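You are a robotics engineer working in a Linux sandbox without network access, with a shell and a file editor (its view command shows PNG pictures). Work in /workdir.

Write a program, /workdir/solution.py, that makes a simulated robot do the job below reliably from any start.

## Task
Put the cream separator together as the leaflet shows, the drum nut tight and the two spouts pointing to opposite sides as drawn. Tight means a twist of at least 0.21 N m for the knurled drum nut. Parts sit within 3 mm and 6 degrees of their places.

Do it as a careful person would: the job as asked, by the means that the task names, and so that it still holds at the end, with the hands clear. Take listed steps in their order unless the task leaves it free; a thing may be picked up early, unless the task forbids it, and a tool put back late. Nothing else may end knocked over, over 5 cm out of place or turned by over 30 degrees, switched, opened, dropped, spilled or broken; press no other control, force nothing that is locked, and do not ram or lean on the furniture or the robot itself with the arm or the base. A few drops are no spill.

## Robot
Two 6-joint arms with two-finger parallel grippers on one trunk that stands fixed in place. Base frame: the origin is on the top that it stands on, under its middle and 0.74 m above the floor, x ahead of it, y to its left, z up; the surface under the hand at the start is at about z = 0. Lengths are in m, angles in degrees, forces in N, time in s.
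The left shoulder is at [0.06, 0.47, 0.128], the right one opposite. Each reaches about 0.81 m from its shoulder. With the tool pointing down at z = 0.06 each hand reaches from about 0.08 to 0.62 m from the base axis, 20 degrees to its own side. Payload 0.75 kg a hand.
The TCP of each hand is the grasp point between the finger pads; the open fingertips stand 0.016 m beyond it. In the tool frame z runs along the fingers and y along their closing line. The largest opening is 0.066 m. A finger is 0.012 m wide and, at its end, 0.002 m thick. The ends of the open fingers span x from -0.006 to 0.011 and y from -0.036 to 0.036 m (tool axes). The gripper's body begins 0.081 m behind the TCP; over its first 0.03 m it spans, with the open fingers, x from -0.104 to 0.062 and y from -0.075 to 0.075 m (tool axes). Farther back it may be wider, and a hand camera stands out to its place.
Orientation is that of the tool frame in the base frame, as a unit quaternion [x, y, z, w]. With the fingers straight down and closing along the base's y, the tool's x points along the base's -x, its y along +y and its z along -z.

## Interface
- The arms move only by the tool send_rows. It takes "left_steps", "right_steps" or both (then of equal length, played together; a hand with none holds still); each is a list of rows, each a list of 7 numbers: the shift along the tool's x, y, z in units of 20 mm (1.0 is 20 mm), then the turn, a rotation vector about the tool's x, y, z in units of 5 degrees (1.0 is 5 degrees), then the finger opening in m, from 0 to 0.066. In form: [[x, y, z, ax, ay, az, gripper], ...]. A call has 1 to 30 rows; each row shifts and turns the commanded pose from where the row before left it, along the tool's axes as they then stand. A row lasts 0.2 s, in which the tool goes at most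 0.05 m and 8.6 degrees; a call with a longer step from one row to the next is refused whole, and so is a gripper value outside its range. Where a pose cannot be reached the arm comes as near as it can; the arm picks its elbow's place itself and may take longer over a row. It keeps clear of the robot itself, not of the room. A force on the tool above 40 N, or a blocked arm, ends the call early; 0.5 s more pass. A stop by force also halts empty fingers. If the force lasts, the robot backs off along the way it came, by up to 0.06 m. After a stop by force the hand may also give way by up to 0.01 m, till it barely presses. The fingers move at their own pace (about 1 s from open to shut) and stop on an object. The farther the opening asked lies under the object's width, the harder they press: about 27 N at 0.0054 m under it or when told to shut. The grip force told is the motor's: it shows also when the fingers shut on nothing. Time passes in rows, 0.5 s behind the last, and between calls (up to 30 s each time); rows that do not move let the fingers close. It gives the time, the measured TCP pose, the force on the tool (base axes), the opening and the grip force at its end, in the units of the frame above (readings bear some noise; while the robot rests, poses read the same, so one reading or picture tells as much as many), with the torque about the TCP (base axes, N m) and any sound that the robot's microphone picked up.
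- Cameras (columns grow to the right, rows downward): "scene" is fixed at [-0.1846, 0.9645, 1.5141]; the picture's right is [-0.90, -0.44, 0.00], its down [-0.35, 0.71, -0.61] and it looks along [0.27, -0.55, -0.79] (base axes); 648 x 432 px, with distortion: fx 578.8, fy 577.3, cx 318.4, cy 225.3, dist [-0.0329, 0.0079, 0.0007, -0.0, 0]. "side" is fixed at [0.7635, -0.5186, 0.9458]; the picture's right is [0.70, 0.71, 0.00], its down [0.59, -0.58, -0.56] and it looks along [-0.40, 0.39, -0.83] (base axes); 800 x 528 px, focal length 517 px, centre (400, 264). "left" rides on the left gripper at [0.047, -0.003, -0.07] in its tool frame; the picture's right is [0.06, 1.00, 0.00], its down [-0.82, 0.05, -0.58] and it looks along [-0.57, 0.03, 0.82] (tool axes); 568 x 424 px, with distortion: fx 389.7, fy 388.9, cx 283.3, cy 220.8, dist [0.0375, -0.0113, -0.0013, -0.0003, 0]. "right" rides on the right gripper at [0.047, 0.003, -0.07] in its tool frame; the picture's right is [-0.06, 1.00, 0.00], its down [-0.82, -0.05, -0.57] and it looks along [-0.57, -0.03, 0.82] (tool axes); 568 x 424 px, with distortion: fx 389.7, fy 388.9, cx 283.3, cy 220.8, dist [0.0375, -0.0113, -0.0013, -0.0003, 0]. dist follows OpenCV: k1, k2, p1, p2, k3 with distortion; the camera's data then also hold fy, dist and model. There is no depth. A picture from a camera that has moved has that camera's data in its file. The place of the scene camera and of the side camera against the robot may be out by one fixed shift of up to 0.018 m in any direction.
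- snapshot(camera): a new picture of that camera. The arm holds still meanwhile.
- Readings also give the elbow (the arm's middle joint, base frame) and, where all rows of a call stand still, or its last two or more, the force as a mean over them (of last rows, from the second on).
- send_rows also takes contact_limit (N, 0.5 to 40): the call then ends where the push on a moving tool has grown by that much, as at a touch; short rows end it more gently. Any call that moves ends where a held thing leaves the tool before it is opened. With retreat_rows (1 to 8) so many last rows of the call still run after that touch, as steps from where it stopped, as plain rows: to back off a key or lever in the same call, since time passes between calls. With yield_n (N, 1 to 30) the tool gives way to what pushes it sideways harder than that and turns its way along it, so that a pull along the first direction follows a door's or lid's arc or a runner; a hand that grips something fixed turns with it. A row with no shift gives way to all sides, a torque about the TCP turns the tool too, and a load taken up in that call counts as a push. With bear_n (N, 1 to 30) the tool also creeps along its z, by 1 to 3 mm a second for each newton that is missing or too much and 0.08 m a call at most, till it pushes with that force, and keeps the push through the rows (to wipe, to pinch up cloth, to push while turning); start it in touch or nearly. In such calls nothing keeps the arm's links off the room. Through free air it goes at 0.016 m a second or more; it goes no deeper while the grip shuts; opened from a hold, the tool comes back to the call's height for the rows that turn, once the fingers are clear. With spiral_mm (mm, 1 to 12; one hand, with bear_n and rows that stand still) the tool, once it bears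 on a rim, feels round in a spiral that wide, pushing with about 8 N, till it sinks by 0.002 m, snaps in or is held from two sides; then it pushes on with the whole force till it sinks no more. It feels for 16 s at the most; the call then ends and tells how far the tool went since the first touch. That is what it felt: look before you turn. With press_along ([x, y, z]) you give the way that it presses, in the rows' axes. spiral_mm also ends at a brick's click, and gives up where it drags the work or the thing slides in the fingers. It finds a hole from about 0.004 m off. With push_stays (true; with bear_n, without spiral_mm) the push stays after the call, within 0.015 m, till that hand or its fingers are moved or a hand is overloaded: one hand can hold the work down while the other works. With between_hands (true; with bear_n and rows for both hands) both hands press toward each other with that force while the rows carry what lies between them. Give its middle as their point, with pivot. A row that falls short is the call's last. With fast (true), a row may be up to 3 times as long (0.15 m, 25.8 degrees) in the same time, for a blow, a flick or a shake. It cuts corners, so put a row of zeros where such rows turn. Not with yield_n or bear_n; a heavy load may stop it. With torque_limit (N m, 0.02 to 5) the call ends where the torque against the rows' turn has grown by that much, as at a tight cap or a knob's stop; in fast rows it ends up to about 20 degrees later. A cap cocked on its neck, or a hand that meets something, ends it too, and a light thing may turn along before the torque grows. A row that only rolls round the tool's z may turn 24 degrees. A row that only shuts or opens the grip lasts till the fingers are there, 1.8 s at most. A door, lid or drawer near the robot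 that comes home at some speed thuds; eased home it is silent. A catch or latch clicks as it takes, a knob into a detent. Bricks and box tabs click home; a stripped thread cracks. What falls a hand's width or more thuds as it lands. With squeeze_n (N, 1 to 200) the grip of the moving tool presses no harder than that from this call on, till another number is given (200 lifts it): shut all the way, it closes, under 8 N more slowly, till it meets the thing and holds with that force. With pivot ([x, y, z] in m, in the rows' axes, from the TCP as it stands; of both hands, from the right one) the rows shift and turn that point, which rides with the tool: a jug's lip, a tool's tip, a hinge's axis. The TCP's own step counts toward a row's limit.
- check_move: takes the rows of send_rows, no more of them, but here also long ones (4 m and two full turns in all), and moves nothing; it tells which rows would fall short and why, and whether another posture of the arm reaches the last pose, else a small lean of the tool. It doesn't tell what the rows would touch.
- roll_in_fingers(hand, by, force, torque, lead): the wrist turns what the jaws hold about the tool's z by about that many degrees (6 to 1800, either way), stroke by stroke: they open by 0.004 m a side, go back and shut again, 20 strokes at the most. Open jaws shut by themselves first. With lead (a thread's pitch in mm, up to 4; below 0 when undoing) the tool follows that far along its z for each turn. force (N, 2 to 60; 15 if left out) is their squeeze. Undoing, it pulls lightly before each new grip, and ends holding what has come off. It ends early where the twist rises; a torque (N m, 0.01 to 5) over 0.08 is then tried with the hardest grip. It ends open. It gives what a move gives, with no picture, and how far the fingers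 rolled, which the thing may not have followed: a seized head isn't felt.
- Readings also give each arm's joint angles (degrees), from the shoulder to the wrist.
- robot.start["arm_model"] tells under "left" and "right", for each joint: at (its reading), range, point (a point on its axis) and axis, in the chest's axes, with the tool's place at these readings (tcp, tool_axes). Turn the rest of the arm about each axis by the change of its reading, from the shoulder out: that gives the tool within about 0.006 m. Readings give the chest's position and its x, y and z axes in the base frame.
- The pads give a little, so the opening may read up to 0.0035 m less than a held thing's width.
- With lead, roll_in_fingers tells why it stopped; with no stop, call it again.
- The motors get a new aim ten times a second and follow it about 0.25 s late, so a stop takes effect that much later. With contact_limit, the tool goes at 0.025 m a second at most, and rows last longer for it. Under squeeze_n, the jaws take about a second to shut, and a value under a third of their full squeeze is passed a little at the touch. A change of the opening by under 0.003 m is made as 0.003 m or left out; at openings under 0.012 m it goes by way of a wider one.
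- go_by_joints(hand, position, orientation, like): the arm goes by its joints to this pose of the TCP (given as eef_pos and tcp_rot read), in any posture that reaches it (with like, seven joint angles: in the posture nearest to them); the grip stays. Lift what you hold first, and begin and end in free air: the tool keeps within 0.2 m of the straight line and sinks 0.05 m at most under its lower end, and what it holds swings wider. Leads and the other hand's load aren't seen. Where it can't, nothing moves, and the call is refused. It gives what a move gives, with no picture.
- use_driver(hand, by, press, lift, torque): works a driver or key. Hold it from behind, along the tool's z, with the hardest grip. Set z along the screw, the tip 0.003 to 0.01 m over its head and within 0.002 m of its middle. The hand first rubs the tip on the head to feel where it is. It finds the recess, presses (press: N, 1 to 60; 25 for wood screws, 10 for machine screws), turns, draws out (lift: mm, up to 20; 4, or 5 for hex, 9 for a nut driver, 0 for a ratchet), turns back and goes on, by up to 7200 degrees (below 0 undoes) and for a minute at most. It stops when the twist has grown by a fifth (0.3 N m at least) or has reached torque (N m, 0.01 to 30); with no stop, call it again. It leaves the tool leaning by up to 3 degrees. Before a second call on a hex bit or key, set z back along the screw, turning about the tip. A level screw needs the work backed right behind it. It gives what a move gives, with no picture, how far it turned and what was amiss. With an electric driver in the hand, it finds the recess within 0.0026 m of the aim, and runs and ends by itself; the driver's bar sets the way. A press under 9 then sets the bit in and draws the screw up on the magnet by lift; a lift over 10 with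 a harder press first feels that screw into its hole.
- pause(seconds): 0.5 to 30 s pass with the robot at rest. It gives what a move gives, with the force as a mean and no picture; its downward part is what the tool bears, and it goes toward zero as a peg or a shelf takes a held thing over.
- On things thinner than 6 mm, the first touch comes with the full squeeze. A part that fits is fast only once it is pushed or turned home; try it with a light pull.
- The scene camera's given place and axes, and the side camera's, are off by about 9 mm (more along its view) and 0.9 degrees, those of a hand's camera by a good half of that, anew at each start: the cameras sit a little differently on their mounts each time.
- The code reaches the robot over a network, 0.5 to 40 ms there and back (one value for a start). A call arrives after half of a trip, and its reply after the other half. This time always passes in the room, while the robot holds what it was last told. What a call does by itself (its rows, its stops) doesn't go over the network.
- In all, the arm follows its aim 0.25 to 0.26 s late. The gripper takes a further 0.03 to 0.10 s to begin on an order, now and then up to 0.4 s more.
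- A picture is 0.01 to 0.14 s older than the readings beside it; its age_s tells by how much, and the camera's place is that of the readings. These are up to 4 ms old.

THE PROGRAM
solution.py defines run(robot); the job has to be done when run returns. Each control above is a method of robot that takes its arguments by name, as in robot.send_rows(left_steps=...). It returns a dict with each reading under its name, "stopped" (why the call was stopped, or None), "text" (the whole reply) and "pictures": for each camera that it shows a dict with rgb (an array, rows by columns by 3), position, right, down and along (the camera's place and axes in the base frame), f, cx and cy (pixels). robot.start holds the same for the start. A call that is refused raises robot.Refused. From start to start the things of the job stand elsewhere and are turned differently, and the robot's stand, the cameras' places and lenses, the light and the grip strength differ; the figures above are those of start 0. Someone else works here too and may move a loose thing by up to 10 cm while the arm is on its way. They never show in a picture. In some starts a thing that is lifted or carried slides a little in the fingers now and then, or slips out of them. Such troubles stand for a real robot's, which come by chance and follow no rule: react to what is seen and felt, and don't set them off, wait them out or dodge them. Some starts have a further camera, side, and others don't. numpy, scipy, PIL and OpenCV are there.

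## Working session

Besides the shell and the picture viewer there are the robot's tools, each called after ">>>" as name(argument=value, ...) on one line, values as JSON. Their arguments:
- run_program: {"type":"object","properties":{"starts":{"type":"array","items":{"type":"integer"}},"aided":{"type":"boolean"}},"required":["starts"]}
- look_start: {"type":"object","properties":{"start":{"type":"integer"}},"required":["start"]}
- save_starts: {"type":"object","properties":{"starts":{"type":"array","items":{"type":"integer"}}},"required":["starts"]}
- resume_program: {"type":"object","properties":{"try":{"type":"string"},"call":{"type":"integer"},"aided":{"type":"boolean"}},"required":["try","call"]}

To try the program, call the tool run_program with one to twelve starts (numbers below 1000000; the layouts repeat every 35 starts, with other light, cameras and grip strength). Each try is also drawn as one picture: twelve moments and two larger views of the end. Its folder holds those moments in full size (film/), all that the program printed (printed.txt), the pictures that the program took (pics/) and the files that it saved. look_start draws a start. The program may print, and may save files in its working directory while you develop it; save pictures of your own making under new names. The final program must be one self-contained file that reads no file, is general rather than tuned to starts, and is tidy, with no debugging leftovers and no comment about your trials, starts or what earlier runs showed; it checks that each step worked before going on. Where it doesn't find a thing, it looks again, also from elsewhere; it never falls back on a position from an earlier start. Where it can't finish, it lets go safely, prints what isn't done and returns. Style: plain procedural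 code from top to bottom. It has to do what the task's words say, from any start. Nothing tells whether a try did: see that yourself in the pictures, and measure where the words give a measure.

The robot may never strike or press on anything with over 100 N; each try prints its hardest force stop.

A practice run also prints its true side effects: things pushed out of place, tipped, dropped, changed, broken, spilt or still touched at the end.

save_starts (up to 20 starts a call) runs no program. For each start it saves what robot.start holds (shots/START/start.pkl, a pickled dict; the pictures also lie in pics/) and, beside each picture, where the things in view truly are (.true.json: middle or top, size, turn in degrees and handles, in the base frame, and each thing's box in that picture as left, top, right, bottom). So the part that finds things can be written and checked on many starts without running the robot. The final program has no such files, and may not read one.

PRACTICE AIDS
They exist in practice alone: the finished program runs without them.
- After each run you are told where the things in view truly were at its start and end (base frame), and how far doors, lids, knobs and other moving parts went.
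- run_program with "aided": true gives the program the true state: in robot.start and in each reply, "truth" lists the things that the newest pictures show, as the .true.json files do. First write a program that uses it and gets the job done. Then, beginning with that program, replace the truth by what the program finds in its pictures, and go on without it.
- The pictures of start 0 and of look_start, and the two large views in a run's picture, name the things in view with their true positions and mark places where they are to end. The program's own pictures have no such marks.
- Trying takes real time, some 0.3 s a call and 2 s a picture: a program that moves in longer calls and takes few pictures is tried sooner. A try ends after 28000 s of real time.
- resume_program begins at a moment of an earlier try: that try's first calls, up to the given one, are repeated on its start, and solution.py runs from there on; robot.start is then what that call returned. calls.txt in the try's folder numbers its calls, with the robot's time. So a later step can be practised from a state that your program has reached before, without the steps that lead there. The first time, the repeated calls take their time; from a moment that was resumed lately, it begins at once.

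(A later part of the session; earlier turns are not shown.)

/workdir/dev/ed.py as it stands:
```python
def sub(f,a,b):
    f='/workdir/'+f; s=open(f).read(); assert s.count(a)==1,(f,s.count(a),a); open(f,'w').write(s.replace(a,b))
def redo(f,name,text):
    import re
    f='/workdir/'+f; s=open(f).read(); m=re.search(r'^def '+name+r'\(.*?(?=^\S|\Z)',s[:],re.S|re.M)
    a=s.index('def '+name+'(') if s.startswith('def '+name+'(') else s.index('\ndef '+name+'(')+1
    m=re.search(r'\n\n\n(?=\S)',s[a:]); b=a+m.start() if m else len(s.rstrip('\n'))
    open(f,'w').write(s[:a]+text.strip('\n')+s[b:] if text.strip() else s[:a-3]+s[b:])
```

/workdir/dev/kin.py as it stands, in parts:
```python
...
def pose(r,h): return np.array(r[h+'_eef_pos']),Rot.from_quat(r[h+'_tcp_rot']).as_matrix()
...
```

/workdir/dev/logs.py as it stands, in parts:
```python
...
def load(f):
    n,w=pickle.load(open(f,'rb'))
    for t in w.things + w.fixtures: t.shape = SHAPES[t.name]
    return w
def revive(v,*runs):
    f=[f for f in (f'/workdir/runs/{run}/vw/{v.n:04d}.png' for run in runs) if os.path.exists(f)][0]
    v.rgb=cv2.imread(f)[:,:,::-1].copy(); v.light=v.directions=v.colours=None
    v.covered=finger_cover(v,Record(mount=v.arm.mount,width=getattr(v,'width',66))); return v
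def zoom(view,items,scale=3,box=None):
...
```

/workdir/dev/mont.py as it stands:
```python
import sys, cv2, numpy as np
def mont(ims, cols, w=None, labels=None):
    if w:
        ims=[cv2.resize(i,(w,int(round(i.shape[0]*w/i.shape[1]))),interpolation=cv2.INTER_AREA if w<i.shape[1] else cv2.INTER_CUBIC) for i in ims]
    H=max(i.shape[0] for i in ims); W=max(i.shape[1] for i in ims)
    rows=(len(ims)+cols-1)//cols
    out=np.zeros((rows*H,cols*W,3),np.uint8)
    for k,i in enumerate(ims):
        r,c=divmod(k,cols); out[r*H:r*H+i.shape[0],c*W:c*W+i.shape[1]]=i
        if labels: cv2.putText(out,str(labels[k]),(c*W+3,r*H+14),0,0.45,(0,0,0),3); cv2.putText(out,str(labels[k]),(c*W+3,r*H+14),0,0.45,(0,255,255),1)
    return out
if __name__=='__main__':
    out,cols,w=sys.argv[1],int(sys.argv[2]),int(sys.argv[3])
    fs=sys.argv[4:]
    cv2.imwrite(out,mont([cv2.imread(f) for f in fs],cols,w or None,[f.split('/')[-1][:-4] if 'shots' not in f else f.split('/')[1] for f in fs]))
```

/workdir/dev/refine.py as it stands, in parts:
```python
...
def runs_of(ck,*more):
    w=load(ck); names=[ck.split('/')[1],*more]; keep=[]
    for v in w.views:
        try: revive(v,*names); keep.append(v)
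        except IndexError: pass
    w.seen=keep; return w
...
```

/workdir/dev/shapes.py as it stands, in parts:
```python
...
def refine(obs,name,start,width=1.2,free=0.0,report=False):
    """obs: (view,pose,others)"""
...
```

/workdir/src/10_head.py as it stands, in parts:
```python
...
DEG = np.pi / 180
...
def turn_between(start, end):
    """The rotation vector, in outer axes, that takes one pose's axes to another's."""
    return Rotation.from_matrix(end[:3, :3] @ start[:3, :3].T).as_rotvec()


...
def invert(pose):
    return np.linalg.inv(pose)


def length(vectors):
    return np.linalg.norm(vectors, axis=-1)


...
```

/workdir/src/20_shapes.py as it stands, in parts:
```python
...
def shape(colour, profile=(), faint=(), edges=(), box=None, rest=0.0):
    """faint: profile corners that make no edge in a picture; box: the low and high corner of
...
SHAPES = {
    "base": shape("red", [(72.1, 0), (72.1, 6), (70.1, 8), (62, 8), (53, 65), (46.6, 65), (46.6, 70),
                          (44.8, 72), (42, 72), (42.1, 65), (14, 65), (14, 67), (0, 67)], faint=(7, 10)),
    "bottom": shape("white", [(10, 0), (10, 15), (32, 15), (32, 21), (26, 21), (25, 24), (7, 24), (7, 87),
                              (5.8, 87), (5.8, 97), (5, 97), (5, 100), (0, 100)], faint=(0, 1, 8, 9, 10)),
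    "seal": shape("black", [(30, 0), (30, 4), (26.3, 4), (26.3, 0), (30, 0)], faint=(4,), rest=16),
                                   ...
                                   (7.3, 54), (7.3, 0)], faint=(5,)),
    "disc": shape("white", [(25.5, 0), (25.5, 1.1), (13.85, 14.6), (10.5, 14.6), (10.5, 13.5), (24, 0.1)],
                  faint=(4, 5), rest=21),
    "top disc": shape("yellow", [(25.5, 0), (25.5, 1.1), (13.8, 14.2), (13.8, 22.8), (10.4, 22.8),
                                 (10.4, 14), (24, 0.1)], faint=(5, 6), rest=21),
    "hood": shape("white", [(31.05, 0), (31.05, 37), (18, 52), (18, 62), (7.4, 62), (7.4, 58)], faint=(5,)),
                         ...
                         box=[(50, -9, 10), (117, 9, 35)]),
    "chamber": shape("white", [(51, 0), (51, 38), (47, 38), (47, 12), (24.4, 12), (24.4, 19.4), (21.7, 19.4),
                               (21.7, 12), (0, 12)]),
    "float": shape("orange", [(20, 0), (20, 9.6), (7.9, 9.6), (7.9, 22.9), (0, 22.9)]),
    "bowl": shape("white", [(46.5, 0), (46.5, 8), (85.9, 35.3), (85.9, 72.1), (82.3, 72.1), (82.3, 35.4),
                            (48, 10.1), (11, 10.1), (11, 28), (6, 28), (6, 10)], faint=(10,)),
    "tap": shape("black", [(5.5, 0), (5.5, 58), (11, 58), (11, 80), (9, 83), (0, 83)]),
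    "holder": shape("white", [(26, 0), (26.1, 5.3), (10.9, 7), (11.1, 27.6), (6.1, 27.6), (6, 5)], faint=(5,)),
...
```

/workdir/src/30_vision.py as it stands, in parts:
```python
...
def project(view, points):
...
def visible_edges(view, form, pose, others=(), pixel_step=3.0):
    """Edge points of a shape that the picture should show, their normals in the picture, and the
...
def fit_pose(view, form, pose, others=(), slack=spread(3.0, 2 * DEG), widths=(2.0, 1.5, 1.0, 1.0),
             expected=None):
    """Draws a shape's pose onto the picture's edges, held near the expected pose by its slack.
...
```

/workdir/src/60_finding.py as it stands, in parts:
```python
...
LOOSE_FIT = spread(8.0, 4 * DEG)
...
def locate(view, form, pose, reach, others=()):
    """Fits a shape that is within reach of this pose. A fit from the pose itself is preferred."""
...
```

View /workdir/dev/v/m.png

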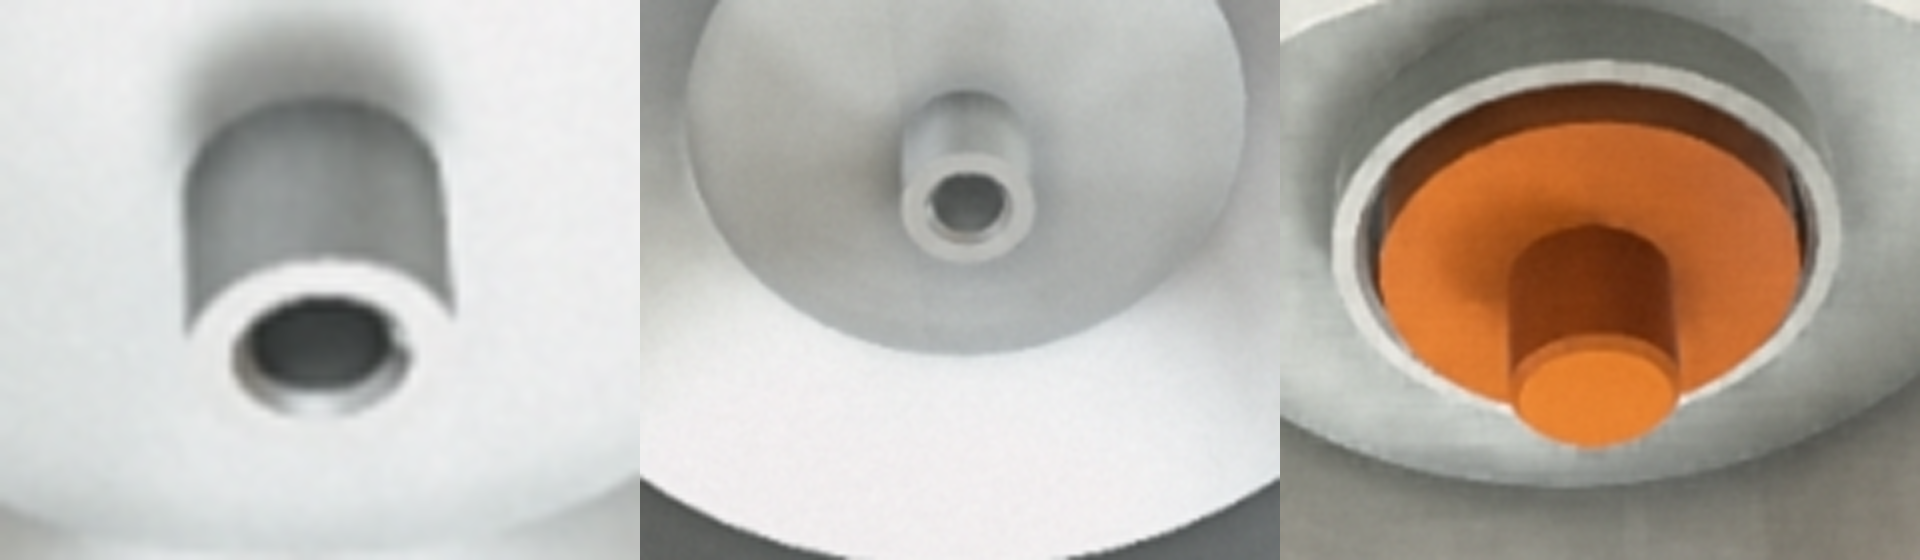

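```bash
cd /workdir && python - <<'E'
import sys; sys.path.insert(0,'/workdir/dev')
from ed import *
sub('src/20_shapes.py','[(5.5, 0), (5.5, 58), (11, 58), (11, 80), (9, 83), (0, 83)])','[(5.5, 0), (5.5, 60), (11, 60), (11, 82), (9, 84), (0, 84)], faint=(1,))')
sub('src/20_shapes.py','(11, 28), (6, 28), (6, 10)], faint=(10,))','(11, 28), (7.4, 28), (6, 26.5), (6, 10)], faint=(11,))')
sub('src/20_shapes.py','[(20, 0), (20, 9.6), (7.9, 9.6), (7.9, 22.9), (0, 22.9)]','[(20, 0), (20, 9.8), (8, 9.8), (8, 22.8), (7, 24), (0, 24)]')
sub('src/20_shapes.py','''[(51, 0), (51, 38), (47, 38), (47, 12), (24.4, 12), (24.4, 19.4), (21.7, 19.4),
                               (21.7, 12), (0, 12)])''','''[(51, 0), (51, 38), (48.2, 38), (47, 36.5), (47, 12), (24.4, 12), (24.4, 19.2),
                               (22.4, 19.2), (21.5, 18), (21.5, 12), (0, 12)])''')
E
cat > /tmp/r1.py <<'E'
import sys; sys.path.insert(0,'/workdir/dev')
from refine import *
W=[runs_of(glob.glob(f'runs/019_start{k}/ck/*_end.pkl')[0]) for k in (8,9,10,3,4,7)]
names=['tap','float','bowl','chamber','disc','top disc','distributor','bottom','seal']
start={n:f.profile.copy() for n,f in SHAPES.items()}
for it in range(4):
    for name in names:
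        obs=[]
        for w in W:
            for v in w.seen:
                for s in v.sightings:
                    if s.thing.name==name and length(s.pose[:3,3])<300 and s.trust>.3 and (s.thing.state!='seated' or name in('tap','float','bowl','chamber')):
                        obs.append((v,v.pose@s.pose,[s2.thing for s2 in v.sightings if s2 is not s and s2.thing.state!='seated']))
                if hasattr(v,'held') and v.held[0]==name and length(v.held[1][:3,3])<200: obs.append((v,v.pose@v.held[1],[]))
        new=[]
        for v,p,o in obs:
            f=fit_pose(v,SHAPES[name],p,o,LOOSE_FIT)
            if f and f.quality>.5: new.append((v,f.pose,o))
            v.light=None
        for k in range(2): refine(new,name,start[name],1.5 if it<1 else 1.1,free=1.0,report=it==3 and k==1)
        for v,_,_ in new: v.light=None
E
time python /tmp/r1.py
```

```text
tap 22 (5.55,0.00)[46:0.85,13] (5.54,60.00)[0:0.00,0] (11.03,59.31)[585:0.72,15] (11.05,81.64)[708:0.63,9] (9.03,83.65)[1129:0.74,11] (0.00,84.00)[0:0.00,0]
float 20 (19.82,0.00)[616:0.39,12] (20.08,9.67)[1428:0.94,16] (8.04,9.63)[381:0.78,9] (8.02,22.73)[593:0.76,10] (7.02,23.76)[697:0.74,11] (0.00,24.00)[0:0.00,0]
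bowl 27 (46.49,0.00)[200:0.04,2] (47.42,8.06)[124:0.34,4] (85.73,35.20)[372:0.83,9] (85.69,72.13)[1390:0.86,17] (82.17,72.09)[1461:0.86,18] (82.15,35.14)[949:0.91,23] (47.82,10.21)[813:0.73,7] (10.96,10.12)[148:0.79,9] (10.97,28.17)[297:0.78,8] (7.32,28.20)[189:0.95,17] (6.05,26.29)[133:0.74,17] (5.71,9.80)[5:1.00,21]
chamber 17 (51.03,0.00)[353:0.88,10] (51.01,37.91)[1202:0.95,20] (48.45,37.90)[1207:0.52,5] (46.94,36.39)[1163:0.95,12] (47.04,11.69)[739:0.64,7] (24.46,11.71)[466:0.65,6] (24.52,18.88)[1277:0.88,13] (22.43,18.90)[1298:0.47,8] (21.45,17.85)[1302:0.79,10] (21.49,11.72)[769:0.72,9] (0.00,12.00)[0:0.00,0]
disc 167 (24.75,-0.00)[5663:0.36,12] (25.61,2.17)[9396:0.79,10] (13.85,15.33)[11584:0.90,15] (10.50,15.32)[9104:0.90,20] (10.50,15.32)[9104:0.90,20] (24.93,0.01)[6151:0.38,12]
top disc 39 (25.36,-0.00)[1276:0.78,12] (25.36,1.98)[2058:0.89,14] (13.72,14.57)[1201:0.92,13] (13.71,23.41)[2435:0.91,15] (10.39,23.42)[2180:0.99,23] (8.48,15.82)[438:0.36,8] (24.01,0.05)[112:0.22,7]
distributor 20 (23.98,0.00)[203:0.34,15] (25.10,1.63)[1100:0.97,16] (13.52,15.25)[760:0.52,5] (10.15,15.15)[383:0.70,8] (10.12,52.84)[545:0.83,13] (9.21,53.89)[754:0.55,14] (7.35,53.87)[645:0.95,23] (7.30,0.00)[0:0.00,0]
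bottom 16 (9.83,-0.00)[38:0.13,7] (10.00,15.00)[0:0.00,0] (31.88,15.66)[530:0.65,14] (32.00,20.83)[1330:0.99,19] (25.90,20.75)[821:0.76,12] (24.81,23.71)[1221:0.74,9] (7.00,23.78)[213:0.78,9] (7.03,86.92)[251:0.78,9] (5.85,87.53)[158:0.58,10] (5.96,96.51)[216:0.62,9] (4.89,97.42)[134:0.81,11] (4.95,99.95)[269:0.92,15] (0.00,100.00)[0:0.00,0]
seal 25 (30.00,-0.00)[841:0.99,23] (29.92,4.04)[2002:0.89,17] (26.39,4.06)[1914:0.82,16] (26.32,0.00)[1065:0.93,23] (29.99,-0.00)[839:0.99,23]
real	0m22.605s
user	0m21.040s
sys	0m1.728s
```

```bash
cd /workdir && python - <<'E'
import json,glob,numpy as np,collections
T=collections.defaultdict(collections.Counter)
for f in glob.glob('/workdir/shots/*/pics/*scene.true.json'):
    j=json.load(open(f))
    for t in (j if isinstance(j,list) else j.get('things',j)): T[t['name']][str((t['size'],t['foot_top_z'],t['centre'][2]))]+=1
for n,c in T.items(): print(n,c.most_common(2))
import sys; sys.path.insert(0,'/workdir/dev')
from logs import *
w=load(glob.glob('runs/019_start3/ck/*_end.pkl')[0])
ims=[]
for n in (153,316):
    v=revive([v for v in w.views if v.n==n][0],'019_start3')
    pose=v.pose@v.held[1]; form=SHAPES[v.held[0]]
    px=project(v,visible_edges(v,form,pose)[0])
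    im=zoom(v,[(px[::2],(0,255,0))],4 if n==153 else 7); ims.append(cv2.resize(im,None,fx=750/im.shape[0],fy=750/im.shape[0]))
cv2.imwrite('dev/v/m.png',np.hstack(ims))
E
```

```text
drum bottom [('([0.064, 0.064, 0.1], [0.0, 0.1], 0.05)', 35)]
drum seal [('([0.06, 0.06, 0.004], [0.016, 0.02], 0.018)', 35)]
milk distributor [('([0.05, 0.05, 0.054], [0.0, 0.054], 0.027)', 35)]
cone disc [('([0.051, 0.051, 0.015], [0.021, 0.036], 0.028)', 280)]
brass top disc [('([0.051, 0.051, 0.023], [0.021, 0.044], 0.032)', 35)]
drum hood [('([0.062, 0.062, 0.062], [0.0, 0.062], 0.031)', 35)]
skim milk spout [('([0.167, 0.102, 0.067], [0.0, 0.067], 0.034)', 35)]
cream spout [('([0.167, 0.102, 0.053], [0.0, 0.053], 0.027)', 35)]
float chamber [('([0.102, 0.102, 0.038], [0.0, 0.038], 0.019)', 35)]
```

View /workdir/dev/v/m.png

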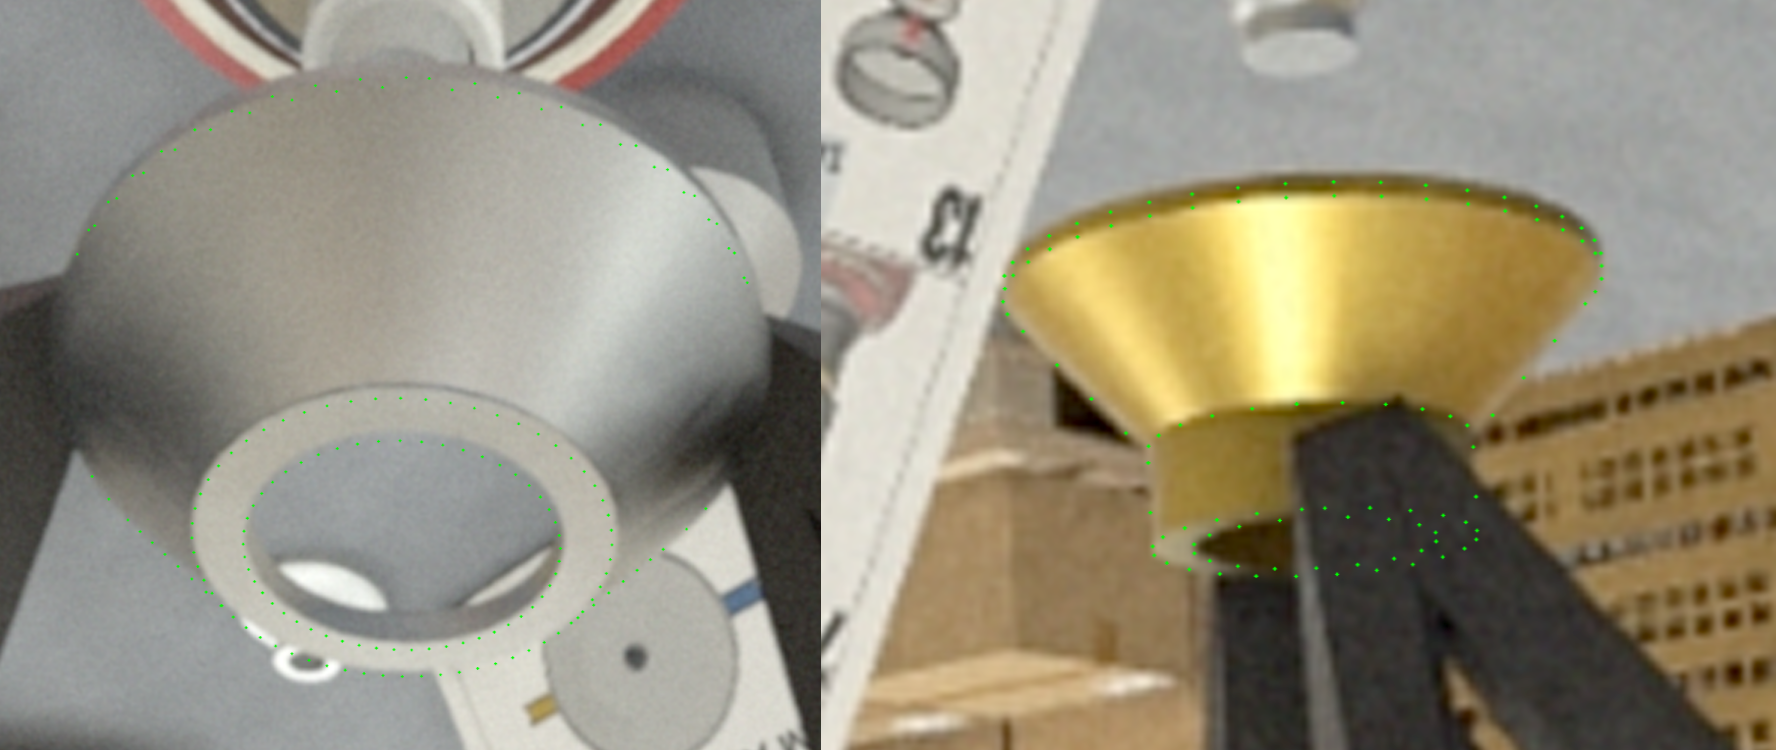

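```bash
cd /workdir && python - <<'E'
import sys; sys.path.insert(0,'/workdir/dev')
from ed import *
sub('src/20_shapes.py','''[(25.5, 0), (25.5, 1.1), (13.85, 14.6), (10.5, 14.6), (10.5, 13.5), (24, 0.1)],
                  faint=(4, 5), rest=21)''','''[(25.5, 0), (25.5, 1.7), (13.85, 15), (10.5, 15), (10.5, 13), (24, 0.1)],
                  faint=(4, 5), rest=20.7)''')
sub('src/20_shapes.py','''[(25.5, 0), (25.5, 1.1), (13.8, 14.2), (13.8, 22.8), (10.4, 22.8),
                                 (10.4, 14), (24, 0.1)], faint=(5, 6), rest=21)''','''[(25.5, 0), (25.5, 1.7), (13.8, 14.5), (13.8, 23.1), (10.45, 23.1),
                                 (10.45, 14), (24, 0.1)], faint=(5, 6), rest=20.7)''')
sub('src/20_shapes.py','(11, 60), (11, 82), (9, 84), (0, 84)]','(11, 59.6), (11, 82), (9, 84), (0, 84)]')
sub('src/20_shapes.py','(5.5, 60), (11, 59.6)','(5.5, 59.6), (11, 59.6)')
sub('src/20_shapes.py','(24.4, 12), (24.4, 19.2),\n                               (22.4, 19.2), (21.5, 18)','(24.5, 12), (24.5, 19),\n                               (22.5, 19), (21.5, 18)')
sub('src/20_shapes.py','(48.2, 38)','(48.5, 38)')
E
python - <<'E'
import sys; sys.path.insert(0,'/workdir/dev')
from logs import *
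import glob
for run in ('019_start3','019_start7','019_start9'):
  w=load(glob.glob(f'runs/{run}/ck/*_end.pkl')[0])
  for v in w.views:
    if not hasattr(v,'held') or length(v.held[1][:3,3])>200: continue
    revive(v,run); pose=v.pose@v.held[1]; form=SHAPES[v.held[0]]
    f=locate(v,form,pose,3); tool=v.pose@invert(v.arm.mount)
    d=invert(tool)@f.pose-invert(tool)@pose; u=invert(tool)@f.unbiased-invert(tool)@pose
    print(run[-1],v.n,v.held[0],'q %.2f'%f.quality,'fit-hold',d[:3,3],turn_between(pose,f.pose)@tool[:3,:3]/DEG,'unb',u[:3,3],'play',v.play/DEG)
    v.rgb=v.light=v.directions=None
E
```

```text
3 61 bottom q 0.74 fit-hold [0.07 0.01 0.  ] [1.18 0.07 4.75] unb [ 0.09 -0.02 -0.06] play [0. 0. 0. 0. 0. 0.]
3 87 seal q 0.84 fit-hold [-0.09  0.05  0.16] [0.54 0.14 0.45] unb [-0.06  0.07  0.1 ] play [ 0.02 -0.01 -0.01 -0.03  0.   -0.03]
3 105 distributor q 0.78 fit-hold [ 0.38  0.06 -0.12] [0.27 0.19 0.56] unb [ 0.39  0.05 -0.15] play [-0.01  0.   -0.01  0.03 -0.02  0.05]
3 126 disc q 0.82 fit-hold [ 0.89 -0.27 -0.48] [-0.17  0.1  -1.17] unb [ 0.74 -0.27 -0.25] play [-0.02  0.   -0.   -0.03 -0.02 -0.05]
3 128 disc q 0.82 fit-hold [ 0.76 -0.39 -0.54] [-0.04  0.21 -0.14] unb [ 0.74 -0.38 -0.51] play [ 0.    0.02  0.01  0.   -0.01 -0.  ]
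3 153 disc q 0.77 fit-hold [0.79 0.14 0.27] [-0.25 -0.03 -1.48] unb [0.49 0.15 0.74] play [-0.01 -0.02 -0.   -0.01 -0.   -0.07]
3 174 disc q 0.84 fit-hold [0.53 0.46 0.69] [0.03 0.26 0.05] unb [0.52 0.46 0.69] play [-0.   -0.02  0.01  0.01  0.01  0.03]
3 194 disc q 0.82 fit-hold [0.55 0.08 0.04] [0.21 0.05 1.13] unb [0.36 0.08 0.34] play [-0.02 -0.03  0.01 -0.01  0.03 -0.04]
3 215 disc q 0.83 fit-hold [ 0.44  0.02 -0.06] [-0.    0.2   0.13] unb [ 0.43  0.02 -0.05] play [-0.01  0.   -0.    0.01 -0.02 -0.03]
3 234 disc q 0.85 fit-hold [ 0.97 -0.05 -0.82] [0.36 0.05 1.02] unb [ 0.84 -0.05 -0.63] play [-0.02  0.04 -0.03  0.01 -0.1  -0.02]
3 236 disc q 0.82 fit-hold [ 0.93 -0.05 -0.74] [0.2  0.13 0.3 ] unb [ 0.88 -0.05 -0.67] play [-0.01  0.02 -0.02  0.02 -0.04 -0.02]
3 257 disc q 0.84 fit-hold [ 0.18 -0.23 -0.46] [-0.34  0.12 -0.1 ] unb [ 0.17 -0.23 -0.44] play [ 0.   -0.03  0.04  0.01  0.02  0.02]
3 259 disc q 0.82 fit-hold [ 0.18 -0.13 -0.02] [ 0.03 -0.04  0.09] unb [ 0.17 -0.13 -0.  ] play [ 0.01 -0.02  0.04  0.01  0.01  0.04]
3 282 disc q 0.80 fit-hold [ 0.41 -0.07 -0.73] [-0.22  0.11  0.03] unb [ 0.41 -0.07 -0.73] play [-0.    0.05  0.01  0.03 -0.1   0.  ]
3 303 top disc q 0.92 fit-hold [ 0.72  0.22 -0.37] [-1.69  0.12 -4.29] unb [ 0.91  0.22 -0.77] play [-0.01  0.01 -0.01  0.03 -0.03  0.02]
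3 314 top disc q 0.92 fit-hold [-0.25 -0.02  0.94] [-1.88 -0.16 -4.62] unb [-0.07 -0.02  0.57] play [ 0.   -0.01 -0.01  0.03  0.01  0.02]
3 330 top disc q 0.91 fit-hold [-0.19  0.02  0.78] [ 1.55 -0.18  3.86] unb [-0.07  0.    0.53] play [ 0.    0.   -0.01  0.03 -0.02  0.  ]
7 56 bottom q 0.78 fit-hold [-0.14  0.26  0.2 ] [0.32 0.01 0.74] unb [-0.14  0.26  0.21] play [-0.01 -0.01 -0.01  0.    0.01  0.01]
7 58 bottom q 0.72 fit-hold [-0.    0.02  0.19] [-0.48  0.03 -0.31] unb [0.04 0.02 0.11] play [-0.02  0.01 -0.01  0.03 -0.    0.04]
7 82 seal q 0.96 fit-hold [-0.32  0.59  0.22] [0.3  0.03 0.39] unb [-0.27  0.59  0.14] play [ 0.   -0.02 -0.01  0.    0.01  0.  ]
7 110 distributor q 0.77 fit-hold [ 0.    0.11 -0.38] [ 0.93 -0.    1.39] unb [-0.01  0.11 -0.32] play [-0.01 -0.03 -0.01  0.    0.02 -0.01]
7 135 disc q 0.82 fit-hold [ 1.84  0.82 -0.85] [0.94 0.22 1.14] unb [ 1.93  0.81 -0.97] play [-0.01  0.01  0.    0.   -0.01  0.02]
7 137 disc q 0.88 fit-hold [-0.47  0.42  1.23] [-0.42 -0.17 -0.49] unb [-0.46  0.42  1.21] play [-0.03  0.01 -0.01 -0.02 -0.03  0.01]
7 161 disc q 0.83 fit-hold [ 1.44  0.54 -0.62] [0.91 0.18 1.22] unb [ 1.55  0.54 -0.77] play [-0.01  0.01  0.01  0.   -0.    0.01]
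7 182 disc q 0.86 fit-hold [ 0.87  0.78 -0.2 ] [1.6  0.16 2.23] unb [ 1.02  0.77 -0.4 ] play [-0.02  0.01  0.   -0.01  0.    0.01]
7 203 disc q 0.83 fit-hold [ 0.63  0.09 -0.96] [1.62 0.05 2.39] unb [ 0.8   0.09 -1.19] play [-0.01  0.02  0.01  0.   -0.02  0.01]
7 221 disc q 0.81 fit-hold [ 0.8  -0.19 -1.13] [ 0.22 -0.    0.32] unb [ 0.77 -0.19 -1.09] play [-0.02  0.02 -0.   -0.   -0.03  0.02]
7 223 disc q 0.87 fit-hold [ 0.92 -0.13 -0.91] [ 1.15 -0.01  1.33] unb [ 1.03 -0.13 -1.07] play [-0.01  0.    0.   -0.   -0.    0.01]
7 243 disc q 0.85 fit-hold [ 0.6   0.21 -0.56] [1.71 0.05 2.4 ] unb [ 0.74  0.2  -0.75] play [-0.01  0.    0.    0.    0.    0.01]
7 266 disc q 0.85 fit-hold [ 0.44 -0.08 -1.23] [ 2.22 -0.05  3.18] unb [ 0.52 -0.08 -1.33] play [-0.01  0.01  0.01  0.   -0.01  0.01]
7 284 disc q 0.85 fit-hold [ 0.17 -0.47 -1.7 ] [ 2.38 -0.1   3.5 ] unb [ 0.28 -0.48 -1.84] play [-0.02  0.02  0.01 -0.01 -0.02  0.01]
7 301 top disc q 0.88 fit-hold [-0.46  0.19 -0.46] [-2.89 -0.14 -4.39] unb [-0.32  0.19 -0.73] play [-0.   -0.    0.01  0.    0.01  0.01]
7 315 top disc q 0.84 fit-hold [0.08 0.12 0.66] [ 2.03 -0.02  2.82] unb [0.25 0.09 0.34] play [-0.01 -0.01  0.   -0.01  0.01  0.01]
7 317 top disc q 0.87 fit-hold [ 0.14 -0.09  0.18] [ 2.3  -0.07  3.14] unb [ 0.21 -0.1   0.04] play [ 0.   -0.01  0.    0.01  0.01  0.01]
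7 333 top disc q 0.88 fit-hold [ 0.28  0.15 -0.05] [-2.05 -0.01 -2.72] unb [ 0.32  0.15 -0.14] play [-0.01 -0.01  0.01 -0.01  0.02  0.01]
9 55 skim spout q 0.64 fit-hold [ 0.46  0.22 -0.7 ] [ 0.03  0.11 -0.08] unb [ 0.47  0.23 -0.7 ] play [ 0.02 -0.    0.    0.03  0.01 -0.  ]
9 57 skim spout q 0.61 fit-hold [-0.14  0.09 -0.61] [ 0.02 -0.15  0.19] unb [-0.15  0.08 -0.61] play [0.01 0.   0.02 0.   0.04 0.  ]
9 84 cream spout q 0.43 fit-hold [-0.45 -0.51  0.56] [ 0.13 -0.2  -0.76] unb [-0.29 -0.62  0.12] play [0.   0.   0.02 0.02 0.02 0.01]
9 101 chamber q 0.76 fit-hold [ 0.27  0.38 -0.06] [-0.54  0.29 -0.64] unb [ 0.27  0.39 -0.05] play [ 0.   -0.01 -0.01  0.01 -0.01 -0.02]
9 127 float q 0.64 fit-hold [ 0.62 -0.42 -0.83] [ 0.07  0.31 -1.02] unb [ 0.49 -0.41 -0.58] play [-0.    0.    0.01  0.03 -0.03  0.05]
9 146 bowl q 0.94 fit-hold [ 0.72 -0.34 -0.1 ] [0.16 0.03 0.61] unb [ 0.73 -0.33 -0.1 ] play [ 0.   -0.01  0.    0.03  0.02  0.01]
9 164 tap q 0.80 fit-hold [-3.25  0.54  2.1 ] [-0.32 -3.41 -0.44] unb [-3.28  0.54  2.17] play [ 0.02 -0.01 -0.03  0.02 -0.05  0.  ]
9 166 tap q 0.80 fit-hold [-2.97  0.21  2.  ] [-0.66 -3.32 -1.23] unb [-3.03  0.21  2.18] play [-0.01  0.01 -0.01  0.   -0.05  0.01]
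9 181 tap q 0.83 fit-hold [-2.71  1.    4.64] [-0.37 -1.84 -0.63] unb [-2.75  1.    4.71] play [-0.06  0.01  0.01 -0.13 -0.   -0.04]
9 183 tap q 0.88 fit-hold [-2.12 -0.15  4.85] [ 1.41 -1.43  1.25] unb [-2.2  -0.16  5.02] play [-0.06 -0.   -0.02 -0.1  -0.03 -0.02]
9 205 tap q 0.91 fit-hold [-0.4  -1.36  4.31] [1.14 1.47 1.21] unb [-0.46 -1.37  4.4 ] play [0.02 0.   0.01 0.03 0.03 0.01]
9 207 tap q 0.92 fit-hold [-0.25 -0.06  4.43] [1.21 1.16 1.93] unb [-0.32 -0.06  4.54] play [ 0.01 -0.01 -0.01  0.02  0.01  0.01]
```

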